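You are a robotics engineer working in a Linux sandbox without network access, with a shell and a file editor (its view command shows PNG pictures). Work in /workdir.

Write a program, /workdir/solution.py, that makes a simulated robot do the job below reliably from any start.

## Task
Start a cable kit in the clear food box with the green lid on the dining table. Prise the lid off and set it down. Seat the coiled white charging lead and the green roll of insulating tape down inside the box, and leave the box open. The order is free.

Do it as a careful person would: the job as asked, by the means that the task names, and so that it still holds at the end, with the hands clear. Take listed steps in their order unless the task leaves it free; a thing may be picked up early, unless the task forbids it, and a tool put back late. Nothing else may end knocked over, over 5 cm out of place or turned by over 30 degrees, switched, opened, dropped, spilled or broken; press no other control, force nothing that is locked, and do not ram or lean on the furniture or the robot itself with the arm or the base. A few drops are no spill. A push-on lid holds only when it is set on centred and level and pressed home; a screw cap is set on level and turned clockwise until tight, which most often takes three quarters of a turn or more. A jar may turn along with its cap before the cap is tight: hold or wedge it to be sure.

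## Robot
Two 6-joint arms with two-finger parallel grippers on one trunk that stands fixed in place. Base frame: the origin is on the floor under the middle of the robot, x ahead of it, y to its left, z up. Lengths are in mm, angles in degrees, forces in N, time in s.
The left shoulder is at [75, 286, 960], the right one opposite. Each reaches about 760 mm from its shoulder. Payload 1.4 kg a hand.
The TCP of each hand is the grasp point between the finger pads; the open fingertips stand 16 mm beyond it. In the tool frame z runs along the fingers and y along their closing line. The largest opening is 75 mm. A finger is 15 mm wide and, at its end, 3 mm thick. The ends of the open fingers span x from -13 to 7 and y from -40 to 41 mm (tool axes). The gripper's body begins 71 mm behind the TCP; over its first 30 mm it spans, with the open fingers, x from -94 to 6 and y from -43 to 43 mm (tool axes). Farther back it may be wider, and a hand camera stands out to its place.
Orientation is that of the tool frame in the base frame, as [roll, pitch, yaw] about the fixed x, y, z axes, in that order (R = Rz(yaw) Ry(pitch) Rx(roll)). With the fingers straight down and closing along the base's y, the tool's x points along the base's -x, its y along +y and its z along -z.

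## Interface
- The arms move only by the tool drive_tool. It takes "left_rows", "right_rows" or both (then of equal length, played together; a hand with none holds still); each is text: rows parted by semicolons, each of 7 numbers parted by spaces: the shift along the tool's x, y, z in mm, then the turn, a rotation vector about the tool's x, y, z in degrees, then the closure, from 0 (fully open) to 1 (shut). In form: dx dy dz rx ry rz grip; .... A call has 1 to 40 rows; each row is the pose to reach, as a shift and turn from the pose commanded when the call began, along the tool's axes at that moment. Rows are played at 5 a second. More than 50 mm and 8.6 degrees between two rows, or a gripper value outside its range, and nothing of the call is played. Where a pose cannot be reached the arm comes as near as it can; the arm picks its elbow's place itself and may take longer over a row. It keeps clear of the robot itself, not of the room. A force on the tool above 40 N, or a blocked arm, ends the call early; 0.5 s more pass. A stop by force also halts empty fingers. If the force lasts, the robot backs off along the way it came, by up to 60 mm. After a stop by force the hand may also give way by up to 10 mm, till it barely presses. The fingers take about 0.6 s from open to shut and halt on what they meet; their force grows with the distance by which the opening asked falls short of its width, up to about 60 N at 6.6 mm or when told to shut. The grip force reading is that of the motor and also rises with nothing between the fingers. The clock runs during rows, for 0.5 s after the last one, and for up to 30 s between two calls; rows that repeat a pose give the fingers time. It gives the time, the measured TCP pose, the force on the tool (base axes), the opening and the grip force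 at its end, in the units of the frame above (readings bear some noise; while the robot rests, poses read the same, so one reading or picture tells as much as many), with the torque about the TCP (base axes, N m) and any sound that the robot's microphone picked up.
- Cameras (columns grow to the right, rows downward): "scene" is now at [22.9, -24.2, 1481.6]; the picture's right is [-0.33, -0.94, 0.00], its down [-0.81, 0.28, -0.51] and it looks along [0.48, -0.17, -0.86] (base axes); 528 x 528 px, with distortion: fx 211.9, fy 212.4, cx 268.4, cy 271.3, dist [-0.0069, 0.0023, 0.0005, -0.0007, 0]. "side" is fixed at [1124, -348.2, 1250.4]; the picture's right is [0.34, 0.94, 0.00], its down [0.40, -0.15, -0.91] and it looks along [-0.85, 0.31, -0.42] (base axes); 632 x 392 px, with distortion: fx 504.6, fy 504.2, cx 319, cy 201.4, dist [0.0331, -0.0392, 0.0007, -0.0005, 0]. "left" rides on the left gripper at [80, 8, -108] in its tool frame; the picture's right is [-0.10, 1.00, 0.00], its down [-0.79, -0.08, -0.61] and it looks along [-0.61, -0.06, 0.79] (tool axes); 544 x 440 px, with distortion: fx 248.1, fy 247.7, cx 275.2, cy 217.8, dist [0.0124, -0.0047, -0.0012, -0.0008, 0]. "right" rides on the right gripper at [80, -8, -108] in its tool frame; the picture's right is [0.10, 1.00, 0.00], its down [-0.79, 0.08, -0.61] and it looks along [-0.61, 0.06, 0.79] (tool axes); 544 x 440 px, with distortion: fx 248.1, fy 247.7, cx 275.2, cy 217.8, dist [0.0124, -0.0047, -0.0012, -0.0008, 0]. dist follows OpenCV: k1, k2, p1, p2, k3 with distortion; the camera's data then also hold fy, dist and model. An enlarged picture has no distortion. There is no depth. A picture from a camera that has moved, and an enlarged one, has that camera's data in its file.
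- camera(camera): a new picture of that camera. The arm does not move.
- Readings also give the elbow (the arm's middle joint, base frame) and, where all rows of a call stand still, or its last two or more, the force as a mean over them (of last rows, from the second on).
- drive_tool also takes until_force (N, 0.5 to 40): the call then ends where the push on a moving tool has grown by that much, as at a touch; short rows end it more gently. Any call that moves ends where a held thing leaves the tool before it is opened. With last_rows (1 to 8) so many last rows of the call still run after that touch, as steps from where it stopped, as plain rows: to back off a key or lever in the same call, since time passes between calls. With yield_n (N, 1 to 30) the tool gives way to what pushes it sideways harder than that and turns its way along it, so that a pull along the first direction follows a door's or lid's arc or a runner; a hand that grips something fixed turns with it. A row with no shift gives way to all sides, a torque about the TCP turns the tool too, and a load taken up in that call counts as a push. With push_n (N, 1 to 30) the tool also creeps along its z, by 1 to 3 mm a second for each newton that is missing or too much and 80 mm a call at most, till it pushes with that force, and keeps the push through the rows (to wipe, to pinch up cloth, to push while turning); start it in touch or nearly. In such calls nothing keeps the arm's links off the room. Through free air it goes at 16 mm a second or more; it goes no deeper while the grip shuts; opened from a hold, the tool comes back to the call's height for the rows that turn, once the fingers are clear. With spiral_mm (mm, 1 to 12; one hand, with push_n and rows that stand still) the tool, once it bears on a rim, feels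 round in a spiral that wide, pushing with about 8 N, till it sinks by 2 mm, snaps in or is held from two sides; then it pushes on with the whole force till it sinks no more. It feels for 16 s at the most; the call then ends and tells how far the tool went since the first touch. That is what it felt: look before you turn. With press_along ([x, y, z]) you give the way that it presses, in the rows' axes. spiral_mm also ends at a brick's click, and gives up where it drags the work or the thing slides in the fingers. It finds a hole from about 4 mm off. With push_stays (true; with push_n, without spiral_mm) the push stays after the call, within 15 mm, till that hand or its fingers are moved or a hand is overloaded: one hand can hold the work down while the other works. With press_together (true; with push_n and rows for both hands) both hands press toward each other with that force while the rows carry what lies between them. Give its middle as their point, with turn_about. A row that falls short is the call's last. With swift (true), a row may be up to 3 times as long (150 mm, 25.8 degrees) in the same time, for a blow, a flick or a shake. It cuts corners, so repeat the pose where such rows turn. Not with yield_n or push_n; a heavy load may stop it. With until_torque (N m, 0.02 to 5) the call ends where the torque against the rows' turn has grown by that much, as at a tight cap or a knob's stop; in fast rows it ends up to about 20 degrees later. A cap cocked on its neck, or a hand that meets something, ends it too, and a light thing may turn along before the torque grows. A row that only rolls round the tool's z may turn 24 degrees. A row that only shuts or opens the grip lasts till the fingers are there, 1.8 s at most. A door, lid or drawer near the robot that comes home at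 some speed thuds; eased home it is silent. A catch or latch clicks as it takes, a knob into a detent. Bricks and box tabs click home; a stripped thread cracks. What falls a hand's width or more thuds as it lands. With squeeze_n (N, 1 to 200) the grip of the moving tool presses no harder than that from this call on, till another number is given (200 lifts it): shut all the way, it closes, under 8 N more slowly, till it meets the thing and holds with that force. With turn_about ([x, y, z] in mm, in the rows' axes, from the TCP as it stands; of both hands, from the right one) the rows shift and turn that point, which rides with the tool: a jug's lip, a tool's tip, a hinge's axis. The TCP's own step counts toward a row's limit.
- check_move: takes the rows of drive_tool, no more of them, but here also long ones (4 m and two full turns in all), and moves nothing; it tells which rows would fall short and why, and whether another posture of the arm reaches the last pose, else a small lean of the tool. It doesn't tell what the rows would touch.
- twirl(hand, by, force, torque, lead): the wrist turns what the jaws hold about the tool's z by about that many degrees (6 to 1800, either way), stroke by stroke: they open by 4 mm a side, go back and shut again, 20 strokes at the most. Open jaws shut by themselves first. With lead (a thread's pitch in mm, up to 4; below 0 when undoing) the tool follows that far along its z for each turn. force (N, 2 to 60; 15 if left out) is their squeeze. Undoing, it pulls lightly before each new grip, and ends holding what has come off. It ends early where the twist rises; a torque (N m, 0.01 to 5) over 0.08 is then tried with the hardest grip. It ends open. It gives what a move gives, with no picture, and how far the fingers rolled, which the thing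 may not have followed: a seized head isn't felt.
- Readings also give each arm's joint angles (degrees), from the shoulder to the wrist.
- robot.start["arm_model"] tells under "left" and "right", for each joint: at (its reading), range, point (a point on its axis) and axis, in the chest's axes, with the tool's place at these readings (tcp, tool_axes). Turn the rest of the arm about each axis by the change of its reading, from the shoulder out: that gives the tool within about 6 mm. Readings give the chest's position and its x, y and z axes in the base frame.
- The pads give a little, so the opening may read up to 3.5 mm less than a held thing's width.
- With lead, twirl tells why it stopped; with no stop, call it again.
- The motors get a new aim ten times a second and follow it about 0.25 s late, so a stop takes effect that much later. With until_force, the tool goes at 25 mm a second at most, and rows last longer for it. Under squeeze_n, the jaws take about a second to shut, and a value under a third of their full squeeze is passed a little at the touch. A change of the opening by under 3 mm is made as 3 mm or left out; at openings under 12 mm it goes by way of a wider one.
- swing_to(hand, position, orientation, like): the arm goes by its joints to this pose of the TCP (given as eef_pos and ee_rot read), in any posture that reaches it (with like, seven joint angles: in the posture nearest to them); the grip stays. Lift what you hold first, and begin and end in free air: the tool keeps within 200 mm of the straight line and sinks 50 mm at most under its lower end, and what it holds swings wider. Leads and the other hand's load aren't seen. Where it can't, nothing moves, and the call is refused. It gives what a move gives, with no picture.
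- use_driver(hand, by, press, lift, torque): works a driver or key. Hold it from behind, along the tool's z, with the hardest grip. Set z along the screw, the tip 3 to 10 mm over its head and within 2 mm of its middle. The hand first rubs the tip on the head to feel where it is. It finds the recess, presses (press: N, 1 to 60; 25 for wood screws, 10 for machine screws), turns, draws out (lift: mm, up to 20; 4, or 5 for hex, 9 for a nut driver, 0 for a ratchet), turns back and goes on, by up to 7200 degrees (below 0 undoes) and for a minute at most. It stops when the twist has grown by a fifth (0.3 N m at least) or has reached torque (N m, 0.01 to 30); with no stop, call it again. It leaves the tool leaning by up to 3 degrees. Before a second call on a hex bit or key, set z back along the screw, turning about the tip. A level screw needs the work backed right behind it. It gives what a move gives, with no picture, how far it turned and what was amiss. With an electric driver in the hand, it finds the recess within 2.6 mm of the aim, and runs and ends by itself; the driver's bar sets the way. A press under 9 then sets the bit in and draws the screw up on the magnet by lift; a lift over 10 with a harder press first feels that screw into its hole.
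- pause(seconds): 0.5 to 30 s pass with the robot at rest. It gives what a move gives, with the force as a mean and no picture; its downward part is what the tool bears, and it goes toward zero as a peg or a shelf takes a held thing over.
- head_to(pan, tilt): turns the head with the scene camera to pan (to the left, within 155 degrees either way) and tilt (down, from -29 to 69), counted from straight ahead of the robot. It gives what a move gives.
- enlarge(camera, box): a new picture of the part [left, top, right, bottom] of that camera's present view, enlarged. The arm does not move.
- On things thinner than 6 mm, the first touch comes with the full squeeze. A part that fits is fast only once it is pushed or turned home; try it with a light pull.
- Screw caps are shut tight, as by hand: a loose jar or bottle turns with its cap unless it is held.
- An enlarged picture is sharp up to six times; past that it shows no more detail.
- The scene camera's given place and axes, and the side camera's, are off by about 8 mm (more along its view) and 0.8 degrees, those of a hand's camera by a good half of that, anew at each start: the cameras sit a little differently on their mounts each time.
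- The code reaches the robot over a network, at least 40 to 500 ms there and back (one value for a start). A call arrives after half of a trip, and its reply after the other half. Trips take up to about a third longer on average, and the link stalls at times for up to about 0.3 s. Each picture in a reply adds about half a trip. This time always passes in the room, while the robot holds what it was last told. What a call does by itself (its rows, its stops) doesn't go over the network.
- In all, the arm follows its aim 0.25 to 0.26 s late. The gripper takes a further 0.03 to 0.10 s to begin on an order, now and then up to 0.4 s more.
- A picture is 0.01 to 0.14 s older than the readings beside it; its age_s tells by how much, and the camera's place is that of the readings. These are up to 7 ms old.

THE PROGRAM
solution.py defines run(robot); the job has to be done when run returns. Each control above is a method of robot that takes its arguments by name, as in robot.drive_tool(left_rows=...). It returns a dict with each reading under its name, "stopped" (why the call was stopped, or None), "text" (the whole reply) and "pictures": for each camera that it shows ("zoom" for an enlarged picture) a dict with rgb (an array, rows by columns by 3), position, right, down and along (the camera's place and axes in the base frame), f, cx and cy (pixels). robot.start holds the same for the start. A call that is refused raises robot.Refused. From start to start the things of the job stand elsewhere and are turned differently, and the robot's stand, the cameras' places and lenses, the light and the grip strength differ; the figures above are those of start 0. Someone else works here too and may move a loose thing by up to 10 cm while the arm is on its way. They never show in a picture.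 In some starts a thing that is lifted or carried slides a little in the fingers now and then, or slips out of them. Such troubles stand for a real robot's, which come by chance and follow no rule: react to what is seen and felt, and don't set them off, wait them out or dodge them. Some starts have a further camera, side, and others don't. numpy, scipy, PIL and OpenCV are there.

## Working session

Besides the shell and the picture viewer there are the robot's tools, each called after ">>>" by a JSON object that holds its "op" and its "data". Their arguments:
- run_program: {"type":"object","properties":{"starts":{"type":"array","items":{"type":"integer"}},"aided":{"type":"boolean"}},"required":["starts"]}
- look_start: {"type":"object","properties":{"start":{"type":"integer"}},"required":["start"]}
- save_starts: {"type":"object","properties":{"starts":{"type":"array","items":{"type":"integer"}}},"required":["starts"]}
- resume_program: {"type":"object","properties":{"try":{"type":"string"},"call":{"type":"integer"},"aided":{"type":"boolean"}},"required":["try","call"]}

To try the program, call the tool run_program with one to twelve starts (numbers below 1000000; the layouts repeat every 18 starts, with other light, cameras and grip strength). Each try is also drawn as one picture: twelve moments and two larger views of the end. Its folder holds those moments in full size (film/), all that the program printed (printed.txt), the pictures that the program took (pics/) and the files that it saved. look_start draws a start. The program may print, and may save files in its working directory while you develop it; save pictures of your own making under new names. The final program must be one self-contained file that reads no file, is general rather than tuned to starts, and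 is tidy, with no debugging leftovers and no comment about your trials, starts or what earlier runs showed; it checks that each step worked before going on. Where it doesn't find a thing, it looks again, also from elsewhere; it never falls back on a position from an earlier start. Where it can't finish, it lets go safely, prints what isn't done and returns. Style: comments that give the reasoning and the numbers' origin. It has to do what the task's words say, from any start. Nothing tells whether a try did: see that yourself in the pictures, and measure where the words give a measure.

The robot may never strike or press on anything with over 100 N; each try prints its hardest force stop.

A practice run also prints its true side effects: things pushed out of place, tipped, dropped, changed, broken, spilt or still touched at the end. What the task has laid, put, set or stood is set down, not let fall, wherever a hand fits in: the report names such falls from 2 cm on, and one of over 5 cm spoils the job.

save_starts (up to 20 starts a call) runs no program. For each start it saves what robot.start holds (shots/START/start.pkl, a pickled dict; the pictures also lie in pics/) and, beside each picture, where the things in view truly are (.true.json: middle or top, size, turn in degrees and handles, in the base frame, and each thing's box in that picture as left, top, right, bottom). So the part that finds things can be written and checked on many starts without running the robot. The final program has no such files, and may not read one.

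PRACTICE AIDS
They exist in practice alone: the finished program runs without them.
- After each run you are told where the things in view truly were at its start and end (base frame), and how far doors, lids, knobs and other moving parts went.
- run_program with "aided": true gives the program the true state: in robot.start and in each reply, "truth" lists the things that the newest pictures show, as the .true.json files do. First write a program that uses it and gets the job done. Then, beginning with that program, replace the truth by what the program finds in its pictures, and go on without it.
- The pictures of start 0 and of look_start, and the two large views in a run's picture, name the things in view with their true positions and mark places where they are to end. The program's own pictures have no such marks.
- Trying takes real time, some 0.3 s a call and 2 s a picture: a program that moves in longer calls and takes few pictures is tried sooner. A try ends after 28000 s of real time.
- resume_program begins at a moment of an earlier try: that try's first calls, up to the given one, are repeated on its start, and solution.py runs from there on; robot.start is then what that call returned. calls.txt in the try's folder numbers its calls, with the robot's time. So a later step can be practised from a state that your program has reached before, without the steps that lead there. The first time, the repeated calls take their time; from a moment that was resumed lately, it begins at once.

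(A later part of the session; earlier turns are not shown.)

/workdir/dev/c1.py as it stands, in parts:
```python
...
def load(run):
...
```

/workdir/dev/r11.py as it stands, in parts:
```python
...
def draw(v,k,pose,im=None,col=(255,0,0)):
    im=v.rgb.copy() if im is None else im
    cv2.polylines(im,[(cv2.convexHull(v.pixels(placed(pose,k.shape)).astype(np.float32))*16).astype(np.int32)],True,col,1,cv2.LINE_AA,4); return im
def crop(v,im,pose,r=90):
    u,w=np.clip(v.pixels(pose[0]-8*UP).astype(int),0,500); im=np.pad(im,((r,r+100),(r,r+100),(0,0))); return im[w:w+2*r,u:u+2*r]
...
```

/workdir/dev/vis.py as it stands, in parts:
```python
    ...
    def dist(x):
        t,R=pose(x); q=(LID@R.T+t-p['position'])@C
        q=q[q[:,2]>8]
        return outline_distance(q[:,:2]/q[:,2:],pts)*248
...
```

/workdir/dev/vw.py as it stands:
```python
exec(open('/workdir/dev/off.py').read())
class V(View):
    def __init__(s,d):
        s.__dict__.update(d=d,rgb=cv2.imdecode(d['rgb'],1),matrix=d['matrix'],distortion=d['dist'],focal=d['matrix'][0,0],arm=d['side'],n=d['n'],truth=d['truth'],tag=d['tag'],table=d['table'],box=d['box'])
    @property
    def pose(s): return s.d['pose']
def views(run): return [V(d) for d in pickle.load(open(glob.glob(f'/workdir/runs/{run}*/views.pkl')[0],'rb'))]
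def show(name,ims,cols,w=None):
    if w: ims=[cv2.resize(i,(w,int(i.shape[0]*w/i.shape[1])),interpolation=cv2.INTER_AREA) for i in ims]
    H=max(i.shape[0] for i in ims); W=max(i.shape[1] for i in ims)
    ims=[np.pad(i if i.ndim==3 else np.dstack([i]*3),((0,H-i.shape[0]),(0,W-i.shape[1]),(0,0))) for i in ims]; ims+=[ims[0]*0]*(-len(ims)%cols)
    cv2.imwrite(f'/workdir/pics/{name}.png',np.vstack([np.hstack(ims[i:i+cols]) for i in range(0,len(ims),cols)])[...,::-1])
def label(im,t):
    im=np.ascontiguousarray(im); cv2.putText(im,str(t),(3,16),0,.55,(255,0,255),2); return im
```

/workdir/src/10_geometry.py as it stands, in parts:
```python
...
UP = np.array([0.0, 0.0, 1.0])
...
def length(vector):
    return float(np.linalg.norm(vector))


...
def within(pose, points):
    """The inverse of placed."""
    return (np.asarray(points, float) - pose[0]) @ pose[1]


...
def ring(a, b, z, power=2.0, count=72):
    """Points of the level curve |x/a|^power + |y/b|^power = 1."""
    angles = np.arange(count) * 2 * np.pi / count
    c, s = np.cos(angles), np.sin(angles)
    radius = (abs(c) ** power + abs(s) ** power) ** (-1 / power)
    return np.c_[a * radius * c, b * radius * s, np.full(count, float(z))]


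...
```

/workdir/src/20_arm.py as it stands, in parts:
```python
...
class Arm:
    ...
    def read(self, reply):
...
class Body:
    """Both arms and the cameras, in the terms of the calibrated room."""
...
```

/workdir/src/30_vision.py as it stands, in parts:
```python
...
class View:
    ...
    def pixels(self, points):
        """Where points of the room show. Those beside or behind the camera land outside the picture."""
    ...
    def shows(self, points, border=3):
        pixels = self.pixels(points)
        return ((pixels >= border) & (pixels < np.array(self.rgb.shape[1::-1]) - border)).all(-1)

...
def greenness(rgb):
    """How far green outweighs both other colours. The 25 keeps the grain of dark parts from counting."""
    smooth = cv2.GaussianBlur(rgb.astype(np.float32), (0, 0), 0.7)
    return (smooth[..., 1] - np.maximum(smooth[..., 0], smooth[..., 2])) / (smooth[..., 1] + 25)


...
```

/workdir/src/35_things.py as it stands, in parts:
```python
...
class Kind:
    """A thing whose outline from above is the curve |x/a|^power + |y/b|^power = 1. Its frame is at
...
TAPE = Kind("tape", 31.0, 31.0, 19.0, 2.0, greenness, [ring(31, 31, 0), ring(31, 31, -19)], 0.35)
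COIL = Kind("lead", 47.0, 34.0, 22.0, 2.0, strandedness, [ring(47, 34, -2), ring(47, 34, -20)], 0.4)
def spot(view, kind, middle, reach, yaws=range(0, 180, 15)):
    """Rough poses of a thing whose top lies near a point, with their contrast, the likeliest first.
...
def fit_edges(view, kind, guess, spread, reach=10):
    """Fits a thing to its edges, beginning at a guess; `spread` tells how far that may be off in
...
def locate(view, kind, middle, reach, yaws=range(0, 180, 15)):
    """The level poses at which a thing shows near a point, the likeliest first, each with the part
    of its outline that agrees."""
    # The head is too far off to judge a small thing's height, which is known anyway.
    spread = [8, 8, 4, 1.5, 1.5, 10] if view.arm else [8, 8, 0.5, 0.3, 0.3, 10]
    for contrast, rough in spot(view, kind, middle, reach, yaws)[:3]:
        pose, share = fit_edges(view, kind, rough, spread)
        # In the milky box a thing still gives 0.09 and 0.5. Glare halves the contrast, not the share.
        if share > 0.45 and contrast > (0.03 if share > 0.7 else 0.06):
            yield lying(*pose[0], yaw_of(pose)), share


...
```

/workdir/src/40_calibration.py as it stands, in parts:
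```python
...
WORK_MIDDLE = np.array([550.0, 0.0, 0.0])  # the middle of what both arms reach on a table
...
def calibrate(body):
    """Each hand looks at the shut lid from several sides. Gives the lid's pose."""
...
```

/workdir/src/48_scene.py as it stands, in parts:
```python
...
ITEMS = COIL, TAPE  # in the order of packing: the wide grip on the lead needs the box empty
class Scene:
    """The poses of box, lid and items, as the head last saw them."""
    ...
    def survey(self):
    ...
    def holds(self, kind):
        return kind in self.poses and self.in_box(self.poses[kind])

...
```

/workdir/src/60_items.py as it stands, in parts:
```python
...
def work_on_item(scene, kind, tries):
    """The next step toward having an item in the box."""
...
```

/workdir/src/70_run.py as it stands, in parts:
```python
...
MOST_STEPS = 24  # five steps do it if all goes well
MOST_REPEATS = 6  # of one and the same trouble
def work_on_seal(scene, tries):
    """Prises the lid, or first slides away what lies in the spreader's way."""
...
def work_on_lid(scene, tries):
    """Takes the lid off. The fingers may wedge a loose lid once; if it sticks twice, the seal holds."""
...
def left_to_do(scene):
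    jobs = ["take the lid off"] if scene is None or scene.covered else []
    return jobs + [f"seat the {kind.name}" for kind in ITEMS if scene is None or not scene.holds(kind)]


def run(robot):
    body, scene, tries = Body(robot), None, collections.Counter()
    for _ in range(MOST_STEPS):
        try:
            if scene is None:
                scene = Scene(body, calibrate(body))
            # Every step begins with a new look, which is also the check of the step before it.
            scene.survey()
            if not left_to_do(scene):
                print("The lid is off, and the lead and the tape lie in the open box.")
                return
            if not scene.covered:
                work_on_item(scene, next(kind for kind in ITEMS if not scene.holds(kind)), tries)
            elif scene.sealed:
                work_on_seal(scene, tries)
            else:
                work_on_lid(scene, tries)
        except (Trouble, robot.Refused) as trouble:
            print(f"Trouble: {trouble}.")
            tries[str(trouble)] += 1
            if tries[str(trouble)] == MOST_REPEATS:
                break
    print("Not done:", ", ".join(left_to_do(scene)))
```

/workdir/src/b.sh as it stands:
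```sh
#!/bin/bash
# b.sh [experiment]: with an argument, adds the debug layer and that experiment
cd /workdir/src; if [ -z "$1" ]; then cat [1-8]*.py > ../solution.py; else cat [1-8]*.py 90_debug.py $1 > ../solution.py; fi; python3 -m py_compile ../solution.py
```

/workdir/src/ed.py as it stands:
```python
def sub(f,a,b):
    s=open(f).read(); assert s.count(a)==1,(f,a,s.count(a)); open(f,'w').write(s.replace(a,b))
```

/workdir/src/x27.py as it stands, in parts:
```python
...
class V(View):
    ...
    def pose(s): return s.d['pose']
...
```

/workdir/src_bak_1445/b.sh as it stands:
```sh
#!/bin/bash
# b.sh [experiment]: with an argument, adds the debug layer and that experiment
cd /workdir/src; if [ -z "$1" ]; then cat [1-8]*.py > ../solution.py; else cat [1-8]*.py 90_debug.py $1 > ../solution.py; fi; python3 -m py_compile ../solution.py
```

View /workdir/pics/t2.png

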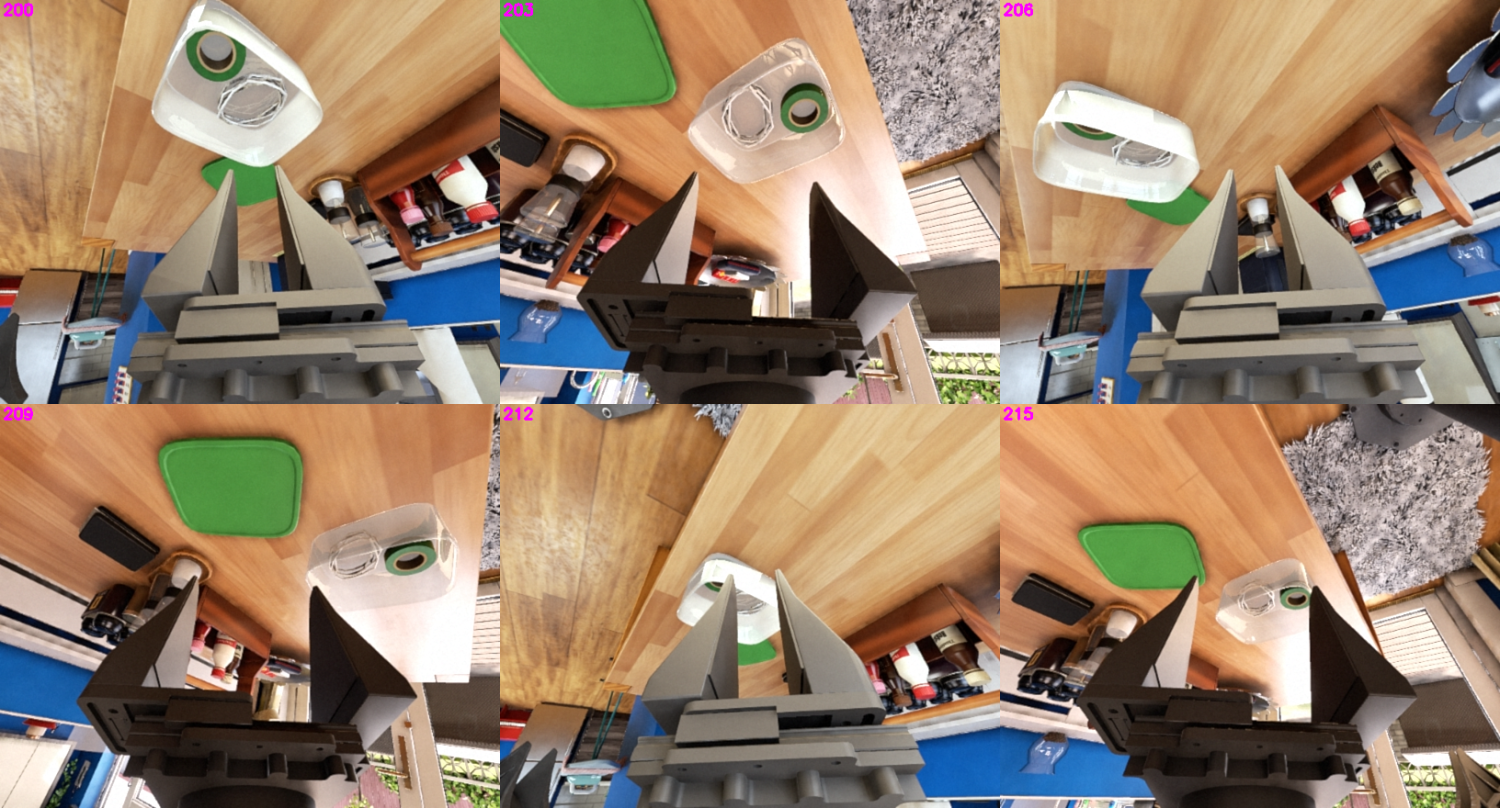

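```bash
cd /workdir/dev; python3 - <<'E'
exec(open('/workdir/dev/r11.py').read().split("if __name__")[0])
ims=[]
for v in views('066_start48'):
  if v.arm:
    for k in (TAPE,COIL):
      for c,r in spot(v,k,np.array([548,-30,v.table+k.height+0.]),200)[:2]:
        p,s=fit_edges(v,k,r,[8,8,.5,.3,.3,10]); p2,s2=fit_edges(v,k,r,[8,8,4,1.5,1.5,10]); print(v.n,k.name,'c%.2f'%c,r[0],'s%.2f'%s,p[0],'s%.2f'%s2,p2[0])
        if k is TAPE and v.n in(200,203) and len(ims)<4: ims.append(cv2.resize(crop(v,draw(v,k,p),p,60),None,fx=4,fy=4))
show('t',ims,4)
E
```

```text
200 tape c0.17 [502.4 -21.6 779.3] s0.34 [501.5 -17.6 779.5] s0.45 [500.1 -15.1 786.8]
200 tape c0.02 [ 618.4 -217.6  779.3] s0.34 [ 614.  -220.6  779.4] s0.34 [ 613.1 -217.5  781.5]
200 lead c0.09 [576.8 -59.2 782.3] s0.59 [576.1 -57.6 782.3] s0.58 [576.8 -58.5 780.8]
200 lead c0.02 [510.8 -75.2 782.3] s0.30 [507.9 -76.4 782.3] s0.29 [508.3 -77.  780.6]
203 tape c0.25 [504.4  -9.6 779.3] s0.83 [505.8 -10.1 779.2] s0.87 [506.8  -7.2 774.3]
203 lead c0.07 [576.8 -41.2 782.3] s0.53 [576.2 -42.5 782.3] s0.53 [577.1 -41.1 780.7]
203 lead c0.04 [380.8  -3.2 782.3] s0.37 [382.4 -10.4 782.3] s0.33 [382.7 -10.5 783.3]
206 lead c0.03 [516.8 -17.2 782.3] s0.37 [515.4 -17.5 782.4] s0.37 [515.5 -16.2 783.7]
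206 lead c0.02 [578.8 -47.2 782.3] s0.35 [576.9 -51.3 782.4] s0.35 [576.6 -50.6 783.1]
209 tape c0.14 [508.4   0.4 779.3] s0.52 [507.    1.5 779.3] s0.62 [507.    3.  771.7]
209 tape c0.02 [436.4  24.4 779.3] s0.23 [438.7  30.5 779.4] s0.23 [438.6  28.8 781.4]
209 lead c0.03 [564.8 -49.2 782.3] s0.49 [566.1 -48.8 782.3] s0.47 [566.1 -48.8 782.5]
209 lead c0.02 [440.8 -15.2 782.3] s0.22 [441.  -23.4 782.2] s0.24 [440.5 -16.9 777.8]
215 tape c0.10 [516.4   0.4 779.3] s0.47 [514.6   1.9 779.3] s0.56 [514.7   4.2 775.5]
215 lead c0.03 [348.8  -5.2 782.3] s0.30 [348.2  -5.4 782.4] s0.25 [345.9  -9.  784.6]
215 lead c0.02 [370.8 136.8 782.3] s0.46 [370.6 138.1 782.3] s0.55 [370.5 137.4 782.6]
```

View /workdir/pics/t.png

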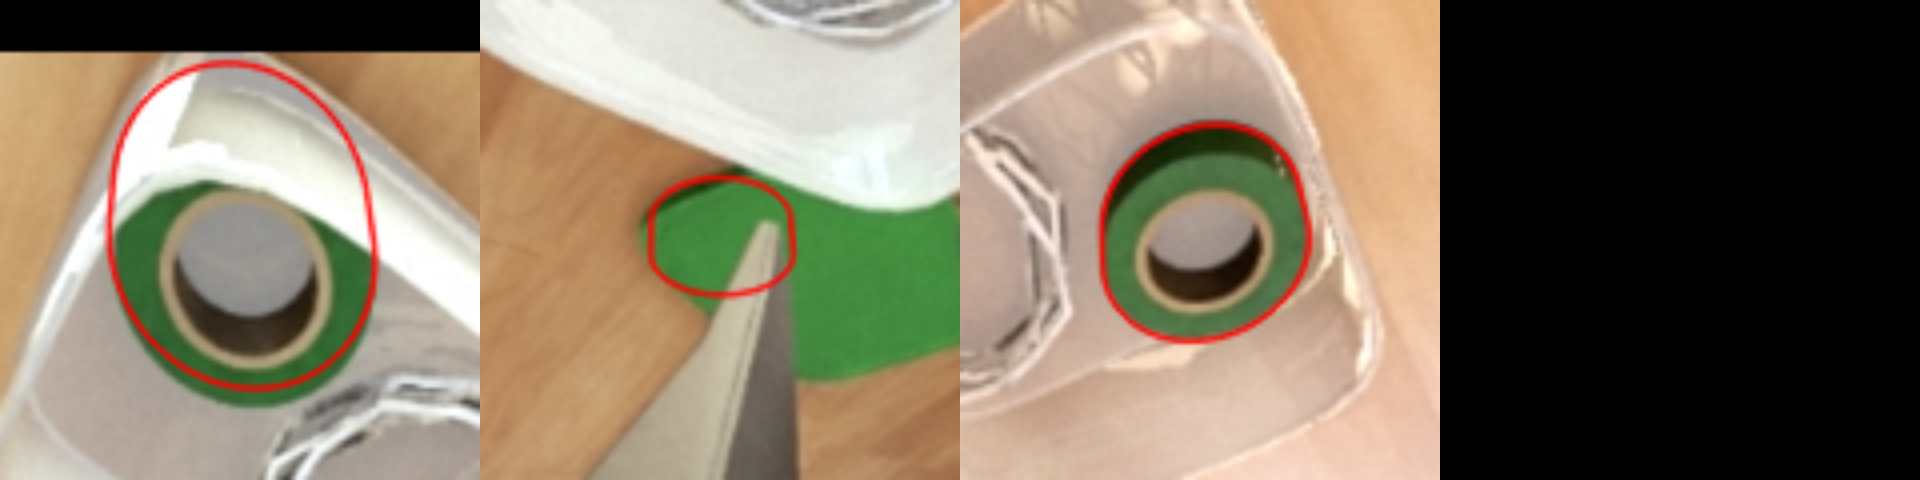

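```bash
cd /workdir/dev; cat > g3.py <<'E'
exec(open('/workdir/dev/r11.py').read().split("if __name__")[0])
import os
def g0(rgb): return np.maximum(greenness(rgb),0)
T2=Kind("tape",31.0,31.0,19.0,2.0,g0,[ring(31,31,0),ring(31,31,-19)],0.35)
for d in sorted(glob.glob('/workdir/runs/06[14]*')):
    fits=pickle.load(open(d+'/scenes.pkl','rb'))[1]; vs={v.n:v for v in views(os.path.basename(d))}; o=[]; done=set(); ds=[]
    for n,k,g,p,s in fits:
        if k=='tape' and n in vs and n not in done:
            v=vs[n]; done.add(n)
            sp=[3,3,3,4,4,6] if v.tag=='held_item' else [8,8,4,1.5,1.5,10] if v.arm else [8,8,.5,.3,.3,10]
            c=0
            if v.tag!='held_item':
                f=spot(v,T2,g[0],20); c,g=f[0] if f else (0,g)
            p2,s2=fit_edges(v,T2,g,sp); e=p2[0]-p[0]
            if v.arm and v.tag=='close_in': ds.append(e)
            if s2<.8 or length(e)>2 or 0<c<.1: o.append(f'{n}{v.tag[0]} c{c:.2f} s{s:.2f}>{s2:.2f} {e}')
    print(os.path.basename(d),np.mean(ds,0) if ds else '',' | '.join(o))
for v in views('066_start48'):
    print(v.n,[(round(c,2),fit_edges(v,T2,r,[8,8,.5,.3,.3,10])[0][0],round(fit_edges(v,T2,r,[8,8,.5,.3,.3,10])[1],2)) for c,r in spot(v,T2,np.array([548,-30,v.table+19.]),200)[:2]])
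for d in sorted(glob.glob('/workdir/runs/065*')):
    vs=views(os.path.basename(d)); cands=spot(vs[0],TAPE,WORK_MIDDLE+783*UP,480); o=[]
    for c,r in cands:
        v=min((v for v in vs[1:] if v.shows(r[0])),key=lambda v:length(v.pixels(r[0])-np.array(v.rgb.shape[1::-1])/2),default=None)
        if v: o.append(f'{r[0][:2].round()} '+' '.join(f'c{c2:.2f} s{fit_edges(v,T2,r2,[8,8,.5,.3,.3,10])[1]:.2f}' for c2,r2 in spot(v,T2,r[0],30)[:1]))
    print(os.path.basename(d),' | '.join(o),' WHOLE ',[f'{c:.2f} {r[0][:2].round()}' for c,r in spot(vs[0],T2,WORK_MIDDLE+783*UP,480)])
E
python3 g3.py
```

```text
061_start17  
061_start37 [ 1.6 -1.7 -2.5] 143c c0.19 s1.00>0.94 [ 1.6 -1.7 -3.1] | 146c c0.21 s0.98>0.93 [ 1.7 -1.7 -2.3] | 148c c0.24 s0.98>0.93 [ 1.7 -1.6 -2.2] | 155h c0.00 s0.89>0.86 [ 1.6 -1.4 -1.4] | 177s c0.15 s0.61>0.57 [ 0.4 -0.1 -0. ]
061_start38 [ 1.7 -0.1 -1.6] 141c c0.19 s0.98>0.93 [ 1.6 -0.2 -1.9] | 144c c0.25 s0.99>0.94 [ 1.6 -0.1 -1.4] | 147c c0.28 s0.97>0.93 [ 1.8 -0.1 -1.5] | 153h c0.00 s0.91>0.89 [ 2.3  0.2 -1.5] | 175s c0.13 s0.56>0.54 [ 0.3 -0.5 -0. ]
061_start39 [ 2.1 -0.1 -2.3] 139c c0.22 s1.00>0.97 [ 2.2 -0.2 -2.9] | 142c c0.25 s1.00>0.97 [ 2.  -0.1 -2. ] | 145c c0.25 s0.99>0.95 [ 2.1 -0.1 -2.1] | 151h c0.00 s0.87>0.85 [ 1.8  0.1 -1.1] | 174s c0.09 s0.50>0.49 [ 5.  -5.7 -0. ]
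061_start40 [ 2.2 -1.  -2.6] 142c c0.24 s1.00>0.95 [ 2.3 -1.  -3.2] | 145c c0.28 s1.00>0.95 [ 2.2 -1.  -2.4] | 147c c0.27 s0.98>0.93 [ 2.2 -1.  -2.3] | 174s c0.12 s0.57>0.53 [ 0.3 -0.1 -0. ]
061_start42 [ 2.  -0.9 -2.2] 157c c0.24 s1.00>0.95 [ 1.9 -1.  -2.6] | 159c c0.27 s1.00>0.98 [ 2.  -0.9 -2. ] | 161c c0.26 s0.98>0.97 [ 2.  -0.9 -1.9] | 187s c0.13 s0.61>0.52 [ 0.2 -0.1 -0. ]
064_start43 [ 1.6  0.4 -1.7] 142c c0.22 s1.00>0.94 [ 1.7  0.4 -2.2] | 144c c0.25 s0.98>0.96 [ 1.6  0.4 -1.5] | 146c c0.27 s0.97>0.95 [ 1.6  0.4 -1.5] | 155h c0.00 s0.79>0.78 [ 0.4  0.  -0.3] | 175s c0.15 s0.57>0.55 [ 0.2  0.  -0. ]
064_start44 [ 1.9 -0.3 -2. ] 139c c0.19 s0.99>0.93 [ 2.1 -0.3 -2.7] | 142c c0.23 s0.98>0.95 [ 1.8 -0.4 -1.7] | 144c c0.22 s0.97>0.97 [ 1.8 -0.3 -1.6] | 152h c0.00 s0.64>0.64 [ 2.5 -0.4 -1.8] | 172s c0.15 s0.68>0.55 [ 0.4 -0.2 -0. ]
064_start45 [ 2.   0.2 -1.9] 143c c0.19 s1.00>0.96 [ 2.1  0.2 -2.5] | 146c c0.23 s1.00>0.96 [ 1.9  0.2 -1.7] | 148c c0.25 s1.00>0.96 [ 2.   0.2 -1.7] | 153h c0.00 s0.95>0.93 [ 1.8  0.3 -1.1] | 156h c0.00 s0.92>0.81 [ 2.3 -0.3 -1.4] | 176s c0.13 s0.60>0.54 [ 0.1 -0.2 -0. ]
064_start46 [ 0.8 -1.1 -1.6] 38c c0.23 s0.97>0.91 [ 1.1 -0.9 -2. ] | 157c c0.26 s0.98>0.97 [ 0.5 -1.5 -2.2] | 160c c0.27 s0.97>0.97 [ 0.5 -1.4 -1.5] | 162c c0.30 s0.97>0.97 [ 0.5 -1.4 -1.4] | 190s c0.12 s0.56>0.55 [-0.2 -0.4  0. ]
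064_start47 [ 1.7  0.1 -1.8] 38c c0.17 s1.00>0.99 [ 1.7 -0.3 -2.3] | 40c c0.26 s0.98>0.97 [ 1.7 -0.3 -1.7] | 42c c0.29 s0.96>0.97 [ 1.8 -0.4 -1.7] | 222c c0.13 s0.99>0.94 [ 1.9  0.6 -2.2] | 225c c0.22 s1.00>0.98 [ 1.7  0.5 -1.5] | 227c c0.24 s1.00>0.97 [ 1.8  0.5 -1.6] | 255s c0.15 s0.66>0.59 [ 0.5 -0.1 -0. ]
064_start48 [ 1.4 -0.1 -1.2] 160c c0.23 s0.99>0.98 [ 1.4 -0.1 -1.5] | 198s c0.12 s0.52>0.53 [ 0.5 -0.5 -0. ]
194 [(np.float32(0.05), array([509.1, -16.3, 779.3]), np.float64(0.57))]
195 [(np.float32(0.12), array([507.1, -16.9, 779.3]), np.float64(0.51))]
196 [(np.float32(0.12), array([507.2, -17. , 779.3]), np.float64(0.52))]
197 []
198 []
200 [(np.float32(0.14), array([504.1, -21.6, 779.2]), np.float64(0.52)), (np.float32(0.02), array([ 615.6, -219.8,  779.4]), np.float64(0.3))]
203 [(np.float32(0.15), array([506.2, -10.1, 779.1]), np.float64(0.78))]
206 []
209 [(np.float32(0.09), array([507. ,   2.5, 779.2]), np.float64(0.51))]
212 []
215 [(np.float32(0.02), array([516.5,   1.9, 779.3]), np.float64(0.42))]
065_start11 [368. 214.] c0.16 s0.87 | [ 419. -200.]  | [905. 106.]  | [1022.   25.]   WHOLE  ['0.03 [368. 214.]']
065_start14 [398. 208.] c0.22 s0.91 | [542. -89.]  | [ 554. -107.]  | [929. 181.]   WHOLE  ['0.06 [401. 208.]']
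065_start16 [680. 106.] c0.21 s0.87 | [ 584. -389.]  | [ 590. -362.]  | [953. 460.]   WHOLE  ['0.05 [680. 106.]']
065_start17 [512. 190.] c0.22 s0.91 | [ 677. -155.]  | [956. 127.]   WHOLE  ['0.05 [518. 190.]']
065_start20 [578. 169.] c0.19 s0.91 | [ 584. -293.]  | [935.  67.]  | [ 599. -269.]   WHOLE  ['0.07 [581. 166.]']
065_start7 [506. 301.] c0.21 s0.93 | [ 533. -122.]  | [932. 181.]  | [ 557. -131.]   WHOLE  ['0.06 [512. 298.]']
065_start8 [500. 136.] c0.24 s0.93 | [ 590. -197.]  | [944.  64.]  | [ 608. -221.]   WHOLE  ['0.08 [500. 136.]']
065_start9 [413. 352.] c0.20 s0.85 | [920. 175.]  | [ 596. -146.]  | [ 617. -149.]   WHOLE  ['0.06 [422. 349.]']
```

```bash
cd /workdir/src; python3 - <<'E'
from ed import sub
sub('35_things.py','''    # The head is too far off to judge a small thing's height, which is known anyway.
    spread = [8, 8, 4, 1.5, 1.5, 10] if view.arm else [8, 8, 0.5, 0.3, 0.3, 10]
''','''    # Only a near view can judge a small thing's height; from afar, the known height is surer.
    near = length(middle - view.pose[0]) < 280
    spread = [8, 8, 4, 1.5, 1.5, 10] if near else [8, 8, 0.5, 0.3, 0.3, 10]
''')
s=open('70_run.py').read()
a=s.index('def run(robot)')
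s=s[:a]+'''def next_step(scene, tries):
    if not scene.covered:
        work_on_item(scene, next(kind for kind in ITEMS if not scene.holds(kind)), tries)
    elif scene.sealed:
        work_on_seal(scene, tries)
    else:
        work_on_lid(scene, tries)


def run(robot):
    body, scene = Body(robot), None
    tries, troubles = collections.Counter(), collections.Counter()
    for step in itertools.count():
        giving_up = step == MOST_STEPS or MOST_REPEATS in troubles.values()
        try:
            scene = scene or Scene(body, calibrate(body))
            # Every step ends with the hands empty. They draw back, and a new look checks the step.
            scene.survey()
            if not left_to_do(scene):
                print("The lid is off, and the lead and the tape lie in the open box.")
                return
            if not giving_up:
                next_step(scene, tries)
        except (Trouble, robot.Refused) as trouble:
            print(f"Trouble: {trouble}.")
            troubles[str(trouble)] += 1
        if giving_up:
            print("Not done:", ", ".join(left_to_do(scene)) or "the last check")
            return
'''
open('70_run.py','w').write(s)
E
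cd ../dev; cat > h1.py <<'E'
exec(open('/workdir/dev/r11.py').read().split("if __name__")[0])
import os
for d in sorted(glob.glob('/workdir/runs/056*')+glob.glob('/workdir/runs/06[14]*')):
    vs=views(os.path.basename(d)); o=[]; last={}; dist=[]
    for v in vs:
        if v.tag=='close_in': dist.append(min(length(v.pose[0]-(np.array(v.truth[n]['centre'])+[0,0,12])) for n in ('coiled charging lead','insulating tape')))
        if v.tag in('held_item','held_lid'):
            n='lid' if v.tag=='held_lid' else 'coiled charging lead' if v.d['gap']>50 else 'insulating tape'
            rel=within(v.d['hand'],np.array(v.truth[n]['centre'],float))
            if n in last: o.append(f"{n[:4]} {length(rel-last[n]):.0f}")
            last[n]=rel
    print(os.path.basename(d),' | '.join(o),'max close_in dist %.0f'%max(dist,default=0))
E
python3 h1.py
```

```text
056_start0 lid 3 | coil 11 | insu 4 max close_in dist 193
056_start15 lid 3 | coil 3 | insu 6 | insu 10 | insu 3 max close_in dist 178
056_start17 lid 13 max close_in dist 0
056_start5 lid 2 | coil 13 | coil 12 | coil 12 | insu 2 max close_in dist 180
061_start17 lid 6 | lid 35 | lid 19 | lid 33 | lid 6 | lid 14 | lid 11 | lid 1 | lid 2 max close_in dist 0
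061_start37 lid 6 | coil 9 | insu 3 max close_in dist 187
061_start38 lid 10 | coil 11 | insu 4 max close_in dist 198
061_start39 lid 9 | coil 10 | insu 7 max close_in dist 186
061_start40 lid 6 | coil 4 | insu 4 max close_in dist 184
061_start42 lid 13 | coil 9 | insu 4 max close_in dist 203
064_start43 lid 6 | coil 5 | insu 7 max close_in dist 200
064_start44 lid 10 | coil 7 | insu 5 max close_in dist 188
064_start45 lid 3 | coil 2 | insu 5 max close_in dist 179
064_start46 lid 5 | coil 8 | insu 2 max close_in dist 191
064_start47 lid 12 | coil 10 | insu 10 max close_in dist 185
064_start48 lid 4 | coil 2 | insu 5 max close_in dist 182
```

```bash
cd /workdir/src; ./b.sh x20.py
```

```text
(no output)
```

>>> {"op": "run_program", "data": {"starts": [49,50,51,52,53,41], "aided": true}}

```text
start 49: the program ran to its end; ended at 241 s after 177 calls; force stops 0; side effects: none; picture: runs/067_start49/film.png
truly, at the start (base frame, mm): food box middle [530.0, -50.0, 795.0], turned 0.0 degrees; coiled charging lead middle [606.0, -179.0, 771.0], turned -2.0 degrees; food box top [530.0, -50.0, 764.0], turned 0.0 degrees; insulating tape middle [565.0, 171.0, 769.0], turned -175.0 degrees; lid middle [530.0, -50.0, 828.0], turned 0.0 degrees
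truly, at the end (base frame, mm): food box middle [533.0, -61.0, 795.0], turned 4.0 degrees; coiled charging lead middle [561.0, -58.0, 775.0], turned 4.0 degrees; food box top [533.0, -61.0, 764.0], turned 4.0 degrees; insulating tape middle [485.0, -44.0, 773.0], turned -164.0 degrees
truly, parts that move: salt mill top turns from 0 (shut) to 360 (open) degrees: 0 at the start, 0 to 0 on the way, 0 at the end; pepper mill top turns from 0 (shut) to 360 (open) degrees: 0 at the start, 0 to 0 on the way, 0 at the end; wallet flap turns from 0 (shut) to 175 (open) degrees: -0 at the start, -0 to -0 on the way, -0 at the end
box [530, -50, 795] y0 t0 | lid [530, -50, 828] y0 t0 | coil [606, -179, 771] y-2 t0 | tape [565, 171, 769] y-175 t0
adjust 13 [534.8 -66.8 835.9] -1.2 worst 1.85 [ 1.9 -0.3  0.1 -3.1  1.3  1.5] [-1.7 -0.5  1.   0.4  1.1 -6.9] [ 4.3 -1.6  6.9  0.4  0.8  0.6] [ 0.7 -0.4  3.2] [-2.7  3.6  7.3] 1.2s
[34] SEEN lid [535 -67 836] -1 box [535 -67 832] -1 lead [ 611 -197  785] 80 tape [573 152 782] 1
>> [34] prise  ([535. -67. 836.] ) left (51 19)
[58] l [480.9   5.1 816. ] F[-4 18  3] g10 ; r [ 510.1 -148.1  818.2] F[  4 -18   3] g66  pop box [530, -55, 795] y4 t0 | lid [530, -54, 830] y3 t1
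<< [61] prise 1 
[67] SEEN lid [533 -68 836] 2 box [533 -68 832] 2 lead [ 611 -197  785] 80 tape [573 152 782] 1
>> [67] take_lid_off 
<< [93] take_lid_off  
[100] SEEN lid [716  45 772] 29 box [529 -75 832] 2 lead [ 611 -197  785] 81 tape [573 152 782] 1
>> [100] pack  lead (34 right [553. -70. 789.] [565. -74. 789.] 75 60 0) 69 60
<< [133] pack  
[140] SEEN lid [716  45 772] 29 box [539 -78 832] 3 lead [570 -73 789] 74 tape [573 152 782] 0
>> [140] pack  tape (35 left [498. -64. 786.] [490. -57. 786.] 0 68 22) -15 68
<< [170] pack  
[177] SEEN lid [716  45 772] 29 box [537 -77 832] 3 lead [566 -73 789] 76 tape [490 -60 786] 0
The lid is off, and the lead and the tape lie in the open box.

start 50: the program ran to its end; ended at 251 s after 188 calls; force stops 0; side effects: none; picture: runs/067_start50/film.png
truly, at the start (base frame, mm): food box middle [480.0, 50.0, 795.0], turned 0.0 degrees; coiled charging lead middle [545.0, -106.0, 771.0], turned 52.0 degrees; insulating tape middle [392.0, 200.0, 769.0], turned 81.0 degrees; lid middle [480.0, 50.0, 828.0], turned 0.0 degrees
truly, at the end (base frame, mm): food box middle [478.0, 46.0, 795.0], turned -6.0 degrees; coiled charging lead middle [502.0, 35.0, 775.0], turned 157.0 degrees; food box top [478.0, 46.0, 764.0], turned -6.0 degrees; insulating tape middle [433.0, 71.0, 773.0], turned 92.0 degrees; lid middle [561.0, 227.0, 765.0], turned 31.0 degrees
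truly, parts that move: salt mill top turns from 0 (shut) to 360 (open) degrees: 0 at the start, 0 to 0 on the way, 0 at the end; pepper mill top turns from 0 (shut) to 360 (open) degrees: 0 at the start, 0 to 0 on the way, 0 at the end; wallet flap turns from 0 (shut) to 175 (open) degrees: -0 at the start, -0 to -0 on the way, -0 at the end
box [480, 50, 795] y0 t0 | lid [480, 50, 828] y0 t0 | coil [545, -106, 771] y52 t0 | tape [392, 200, 769] y81 t0
adjust 13 [478.1  44.8 836.2] -1.1 worst 2.19 [-0.3  0.1 -0.2  0.5 -1.9 -4.3] [-0.8  0.6  0.   2.9  0.8  1.3] [-6.4  5.2 -5.6  0.1 -0.1  0.3] [-5.2  6.7  4.1] [-7.1  1.1  9.4] 1.6s
[34] SEEN lid [478  45 836] -1 box [478  45 832] -1 lead [ 542 -112  785] -51 tape [392 197 782] -0
>> [34] prise  ([478.  45. 836.] ) right (51 19)
[57] l [457.6 125.5 819.5] F[ 8 16  2] g66 ; r [416.9 -24.1 817.8] F[ -5 -18   1] g10  pop box [479, 54, 795] y-4 t0 | lid [478, 53, 830] y-4 t1
<< [60] prise 1 
[66] SEEN lid [477  47 836] -4 box [477  47 832] -4 lead [ 542 -112  785] -52 tape [392 197 782] -0
>> [66] take_lid_off 
<< [92] take_lid_off  
[99] SEEN lid [561 221 772] 30 box [474  42 832] -4 lead [ 542 -112  785] -52 tape [392 197 782] -0
>> [99] pack  lead (35 right [496.  39. 789.] [503.  30. 789.] 60 68 0) -52 68
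Trouble: the lead is not where it was seen.
[113] SEEN lid [561 221 772] 30 box [474  42 832] -4 lead [ 486 -146  785] -60 tape [392 197 782] -0
>> [113] pack  lead (35 right [496.  38. 789.] [503.  30. 789.] 60 68 0) -60 68
<< [146] pack  
[153] SEEN lid [561 221 772] 30 box [482  39 832] -6 lead [509  28 789] 63 tape [392 197 782] -0
>> [153] pack  tape (35 left [444.  59. 786.] [436.  67. 786.] 0 68 22) -15 68
<< [181] pack  
   fit 188 tape 0.54 [-1.3 -0.5  0. ]
   fit 188 tape 0.53 [-1.  -0.7  0. ]
[188] SEEN lid [561 221 772] 30 box [475  42 832] -6 lead [502  32 789] 62 tape [431  67 786] 0
The lid is off, and the lead and the tape lie in the open box.

start 51: the program ran to its end; ended at 254 s after 179 calls; force stops 0; side effects: none; picture: runs/067_start51/film.png
truly, at the start (base frame, mm): food box middle [580.0, -50.0, 795.0], turned 0.0 degrees; coiled charging lead middle [670.0, -256.0, 771.0], turned -110.0 degrees; food box top [580.0, -50.0, 764.0], turned 0.0 degrees; insulating tape middle [631.0, 92.0, 769.0], turned 150.0 degrees; lid middle [580.0, -50.0, 828.0], turned 0.0 degrees
truly, at the end (base frame, mm): food box middle [578.0, -47.0, 795.0], turned 3.0 degrees; coiled charging lead middle [608.0, -44.0, 775.0], turned -79.0 degrees; food box top [578.0, -47.0, 764.0], turned 3.0 degrees; insulating tape middle [532.0, -70.0, 773.0], turned 158.0 degrees; lid middle [612.0, 242.0, 765.0], turned 30.0 degrees
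truly, parts that move: salt mill top turns from 0 (shut) to 360 (open) degrees: 0 at the start, 0 to 0 on the way, 0 at the end; pepper mill top turns from 0 (shut) to 360 (open) degrees: 0 at the start, 0 to 0 on the way, 0 at the end; wallet flap turns from 0 (shut) to 175 (open) degrees: -0 at the start, -0 to -0 on the way, -0 at the end
box [580, -50, 795] y0 t0 | lid [580, -50, 828] y0 t0 | coil [670, -256, 771] y-110 t0 | tape [631, 92, 769] y150 t0
adjust 13 [585.7 -45.6 834.6] -0.1 worst 1.55 [-2.2  0.7 -0.4  1.1 -2.6  2.1] [-0.8  0.3  0.2 -1.  -2.3 -1.3] [ 3.6  2.2 12.2  0.4  0.5  0.3] [-5.1 -1.9  1. ] [-5.3  2.3  0.6] 1.3s
[34] SEEN lid [586 -46 835] 0 box [586 -46 831] 0 lead [ 677 -252  784] -25 tape [637  97 781] -1
>> [34] prise  ([586. -46. 835.] ) left (51 19)
[57] l [527.3  18.7 819.9] F[-4 18  0] g10 ; r [ 565.6 -125.7  818.1] F[ -1 -16   4] g66  pop box [583, -54, 796] y3 t1 | lid [583, -54, 831] y3 t2
<< [60] prise 1 
[66] SEEN lid [588 -48 835] 3 box [588 -48 831] 3 lead [ 676 -251  784] -31 tape [637  97 781] -1
>> [66] take_lid_off 
<< [95] take_lid_off  
[102] SEEN lid [618 246 771] 29 box [583 -51 831] 3 lead [ 676 -251  784] -31 tape [637  97 781] -0
>> [102] pack  lead (28 right [603. -52. 788.] [615. -43. 788.] 0 60 0) -31 52
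<< [133] pack  
[140] SEEN lid [618 246 771] 29 box [585 -42 831] 4 lead [615 -39 788] 14 tape [637  97 781] -1
>> [140] pack  tape (23 left [546. -61. 785.] [538. -69. 785.] -30 60 -22) -30 60
<< [172] pack  
[179] SEEN lid [618 246 771] 29 box [582 -42 831] 3 lead [613 -39 788] 7 tape [538 -66 785] 0
The lid is off, and the lead and the tape lie in the open box.

start 52: the program ran to its end; ended at 311 s after 231 calls; force stops 0; side effects: none; picture: runs/067_start52/film.png
truly, at the start (base frame, mm): food box middle [580.0, -50.0, 795.0], turned 0.0 degrees; coiled charging lead middle [591.0, -361.0, 771.0], turned 162.0 degrees; food box top [580.0, -50.0, 764.0], turned 0.0 degrees; insulating tape middle [669.0, 122.0, 769.0], turned 103.0 degrees; lid middle [580.0, -50.0, 828.0], turned 0.0 degrees
truly, at the end (base frame, mm): food box middle [585.0, -49.0, 795.0], turned 5.0 degrees; coiled charging lead middle [616.0, -39.0, 775.0], turned 130.0 degrees; food box top [585.0, -49.0, 764.0], turned 5.0 degrees; insulating tape middle [539.0, -70.0, 773.0], turned 109.0 degrees; lid middle [607.0, 236.0, 765.0], turned 30.0 degrees
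truly, parts that move: salt mill top turns from 0 (shut) to 360 (open) degrees: 0 at the start, 0 to 0 on the way, 0 at the end; pepper mill top turns from 0 (shut) to 360 (open) degrees: 0 at the start, 0 to 0 on the way, 0 at the end; wallet flap turns from 0 (shut) to 175 (open) degrees: -0 at the start, -0 to -0 on the way, -0 at the end
box [580, -50, 795] y0 t0 | lid [580, -50, 828] y0 t0 | coil [591, -361, 771] y162 t0 | tape [669, 122, 769] y103 t0
adjust 13 [580.5 -50.7 833.6] 0.3 worst 2.12 [-1.   0.9 -0.3  1.5 -1.5 -3.2] [-0.4 -0.2  1.2 -0.4  0.1 -0.3] [ 1.  -2.8  7.6  0.6 -0.3 -0.1] [-2.5  2.6 -0.3] [-4.3  1.3  8. ] 1.4s
[34] SEEN lid [580 -51 834] 0 box [580 -51 830] 0 lead [ 595 -362  783] 65 tape [669 121 780] 0
>> [34] prise  ([580. -51. 834.] ) left (51 19)
[60] l [523.1  17.  816.8] F[-6 20  1] g24 ; r [ 561.8 -130.   817.1] F[ -3 -17   4] g66  pop box [586, -53, 797] y3 t3 | lid [585, -54, 833] y2 t4
<< [63] prise 1 
[69] SEEN lid [584 -52 834] 2 box [584 -52 830] 2 lead [ 595 -362  783] 65 tape [670 122 780] 1
>> [69] take_lid_off 
<< [94] take_lid_off  
[101] SEEN lid [607 235 770] 30 box [580 -57 830] 2 lead [ 595 -362  783] 64 tape [670 122 780] 1
>> [101] pack  lead (28 right [601. -48. 787.] [613. -44. 787.] 15 60 0) 64 60
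Trouble: the lead is not where it was seen.
[115] SEEN lid [607 235 770] 30 box [579 -57 830] 2 lead [ 663 -343  783] 65 tape [670 122 780] 0
>> [115] slide  lead [ 628. -343.  783.] right 0 60
<< [136] slide  
[143] SEEN lid [607 235 770] 30 box [579 -57 830] 2 lead [ 641 -342  783] 65 tape [670 122 780] 1
>> [143] pack  lead (28 right [601. -48. 787.] [613. -44. 787.] 15 60 0) 53 52
<< [180] pack  
[187] SEEN lid [607 235 770] 30 box [585 -49 830] 6 lead [614 -37 787] 34 tape [670 122 780] 0
>> [187] pack  tape (23 left [547. -71. 784.] [540. -72. 784.] -30 60 -22) -30 52
<< [224] pack  
[231] SEEN lid [607 235 770] 30 box [584 -49 830] 5 lead [617 -39 787] 43 tape [540 -71 784] -0
The lid is off, and the lead and the tape lie in the open box.

start 53: the program ran to its end; ended at 1092 s after 710 calls; force stops 0; side effects: none; picture: runs/067_start53/film.png
truly, at the start (base frame, mm): food box middle [530.0, 0.0, 795.0], turned 0.0 degrees; coiled charging lead middle [699.0, -151.0, 771.0], turned 129.0 degrees; food box top [530.0, 0.0, 764.0], turned 0.0 degrees; insulating tape middle [523.0, 185.0, 769.0], turned -114.0 degrees; lid middle [530.0, 0.0, 828.0], turned 0.0 degrees
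truly, at the end (base frame, mm): food box middle [536.0, -7.0, 795.0], turned 5.0 degrees; coiled charging lead middle [690.0, -152.0, 771.0], turned 131.0 degrees; food box top [536.0, -7.0, 764.0], turned 5.0 degrees; insulating tape middle [523.0, 185.0, 769.0], turned -114.0 degrees
truly, parts that move: salt mill top turns from 0 (shut) to 360 (open) degrees: 0 at the start, 0 to 0 on the way, 0 at the end; pepper mill top turns from 0 (shut) to 360 (open) degrees: 0 at the start, 0 to 0 on the way, 0 at the end; wallet flap turns from 0 (shut) to 175 (open) degrees: -0 at the start, -0 to -0 on the way, -0 at the end
 
[331] SEEN lid [722 125 773] 25 box [538   2 833] 6 lead [ 703 -141  786] 43 tape [524 193 783] -0
>> [331] slide  lead [ 668. -141.  786.] right 15 44
<< [350] slide  
[357] SEEN lid [722 125 773] 25 box [538   2 833] 6 lead [ 703 -141  786] 40 tape [524 193 783] -0
>> [357] slide  lead [ 668. -141.  786.] right 15 44
<< [377] slide  
[384] SEEN lid [723 125 773] 25 box [538   2 833] 6 lead [ 702 -141  786] 42 tape [524 193 783] 0
>> [384] slide  lead [ 667. -141.  786.] right 15 44
<< [403] slide  
[410] SEEN lid [722 125 773] 25 box [538   2 833] 6 lead [ 702 -141  786] 42 tape [524 193 783] -0
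>> [410] slide  lead [ 667. -141.  786.] right 15 44
<< [434] slide  
[441] SEEN lid [722 125 773] 25 box [538   2 833] 6 lead [ 700 -142  786] 42 tape [524 193 783] -0
>> [441] slide  lead [ 665. -142.  786.] right 15 44
<< [462] slide  
[469] SEEN lid [722 125 773] 25 box [538   2 833] 6 lead [ 696 -142  786] 42 tape [524 193 783] -0
>> [469] slide  lead [ 661. -142.  786.] right 15 44
<< [488] slide  
[495] SEEN lid [722 125 773] 25 box [538   2 833] 6 lead [ 696 -143  786] 43 tape [524 193 783] -0
>> [495] slide  lead [ 661. -143.  786.] right 15 44
<< [516] slide  
[523] SEEN lid [722 125 773] 25 box [538   2 833] 6 lead [ 698 -142  786] 43 tape [524 193 783] 0
>> [523] slide  lead [ 663. -142.  786.] right 15 44
<< [544] slide  
[551] SEEN lid [722 125 773] 25 box [538   2 833] 6 lead [ 697 -142  786] 42 tape [524 193 783] 0
>> [551] slide  lead [ 662. -142.  786.] right 15 44
<< [571] slide  
[578] SEEN lid [722 125 773] 25 box [538   2 833] 6 lead [ 698 -142  786] 43 tape [524 193 783] -0
>> [578] slide  lead [ 663. -142.  786.] right 15 44
<< [597] slide  
[604] SEEN lid [722 125 773] 25 box [538   2 833] 6 lead [ 698 -142  786] 43 tape [524 193 783] -0
>> [604] slide  lead [ 663. -142.  786.] right 15 44
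<< [624] slide  
[631] SEEN lid [722 125 773] 25 box [538   2 833] 6 lead [ 696 -142  786] 43 tape [524 193 783] -0
>> [631] slide  lead [ 661. -142.  786.] right 15 44
<< [651] slide  
[658] SEEN lid [722 125 773] 25 box [538   2 833] 6 lead [ 696 -142  786] 44 tape [524 193 783] 0
>> [658] slide  lead [ 661. -142.  786.] right 15 44
<< [678] slide  
[685] SEEN lid [722 125 773] 25 box [538   2 833] 6 lead [ 696 -142  786] 44 tape [524 193 783] 0
>> [685] slide  lead [ 661. -142.  786.] right 15 44
<< [703] slide  
[710] SEEN lid [722 125 773] 25 box [538   2 833] 6 lead [ 697 -142  786] 43 tape [524 193 783] 0
Not done: seat the lead, seat the tape

start 41: the program ran to its end; ended at 275 s after 163 calls; force stops 0; side effects: none; picture: runs/067_start41/film.png
truly, at the start (base frame, mm): food box middle [530.0, 50.0, 795.0], turned 0.0 degrees; coiled charging lead middle [512.0, -82.0, 771.0], turned 33.0 degrees; food box top [530.0, 50.0, 764.0], turned 0.0 degrees; insulating tape middle [505.0, 199.0, 769.0], turned 36.0 degrees; lid middle [530.0, 50.0, 828.0], turned 0.0 degrees
truly, at the end (base frame, mm): food box middle [528.0, 54.0, 795.0], turned 4.0 degrees; coiled charging lead middle [512.0, -82.0, 771.0], turned 33.0 degrees; food box top [528.0, 54.0, 764.0], turned 4.0 degrees; insulating tape middle [588.0, 204.0, 769.0], turned 31.0 degrees
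truly, parts that move: salt mill top turns from 0 (shut) to 360 (open) degrees: 0 at the start, 0 to 0 on the way, -0 at the end; pepper mill top turns from 0 (shut) to 360 (open) degrees: 0 at the start, 0 to 0 on the way, -0 at the end; wallet flap turns from 0 (shut) to 175 (open) degrees: -0 at the start, -0 to -0 on the way, -0 at the end
box [530, 50, 795] y0 t0 | lid [530, 50, 828] y0 t0 | coil [512, -82, 771] y33 t0 | tape [505, 199, 769] y36 t0
adjust 13 [531.6  51.7 833.3] -1.3 worst 2.37 [-2.7  0.3 -0.3  1.2 -4.5  0. ] [-0.1  1.6 -1.   3.3  1.2  2.9] [-0.5  1.5 -0.8 -0.4  0.5  0.5] [-4.5  2.2  7.4] [ 2.9 -2.1 -0.8] 0.8s
[34] SEEN lid [532  52 833] -1 box [532  52 829] -1 lead [512 -79 782] -66 tape [510 202 779] -0
>> [34] slide  tape [545. 202. 779.] left -15 68
Trouble: the tape is not where it was seen.
[46] SEEN lid [532  52 833] -1 box [532  52 829] -1 lead [512 -79 782] -67 tape [594 206 779] 0
>> [46] prise  ([532.  52. 833.] ) left (51 19)
[67] l [477.9 120.4 816.3] F[-3 16  3] g17 ; r [511.3 -27.7 817.7] F[  6 -12   1] g66  pop box [534, 48, 796] y3 t1 | lid [533, 48, 833] y3 t3
<< [70] prise 1 
[76] SEEN lid [534  51 833] 2 box [534  51 829] 2 lead [512 -79 782] -67 tape [594 206 779] 0
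>> [76] take_lid_off 
<< [109] take_lid_off  
[115] SEEN lid [666 -52 833] -29 box [666 -52 829] -29 lead [512 -79 782] -67 tape [594 206 779] 0
>> [115] take_lid_off 
Trouble: the lid is not where it was seen.
[123] SEEN lid [666 -52 833] -29 box [666 -52 829] -29 lead [512 -79 782] -67 tape [594 206 779] 0
>> [123] take_lid_off 
Trouble: the lid is not where it was seen.
[131] SEEN lid [666 -52 833] -29 box [666 -52 829] -29 lead [512 -79 782] -67 tape [594 206 779] 0
>> [131] take_lid_off 
Trouble: the lid is not where it was seen.
[139] SEEN lid [666 -52 833] -29 box [666 -52 829] -29 lead [512 -79 782] -67 tape [594 206 779] 0
>> [139] take_lid_off 
Trouble: the lid is not where it was seen.
[147] SEEN lid [666 -52 833] -29 box [666 -52 829] -29 lead [512 -79 782] -67 tape [594 206 779] 0
>> [147] take_lid_off 
Trouble: the lid is not where it was seen.
[155] SEEN lid [666 -52 833] -29 box [666 -52 829] -29 lead [512 -79 782] -67 tape [594 206 779] 0
>> [155] take_lid_off 
Trouble: the lid is not where it was seen.
[163] SEEN lid [666 -52 833] -29 box [666 -52 829] -29 lead [512 -79 782] -67 tape [594 206 779] 0
Not done: take the lid off, seat the lead, seat the tape
```

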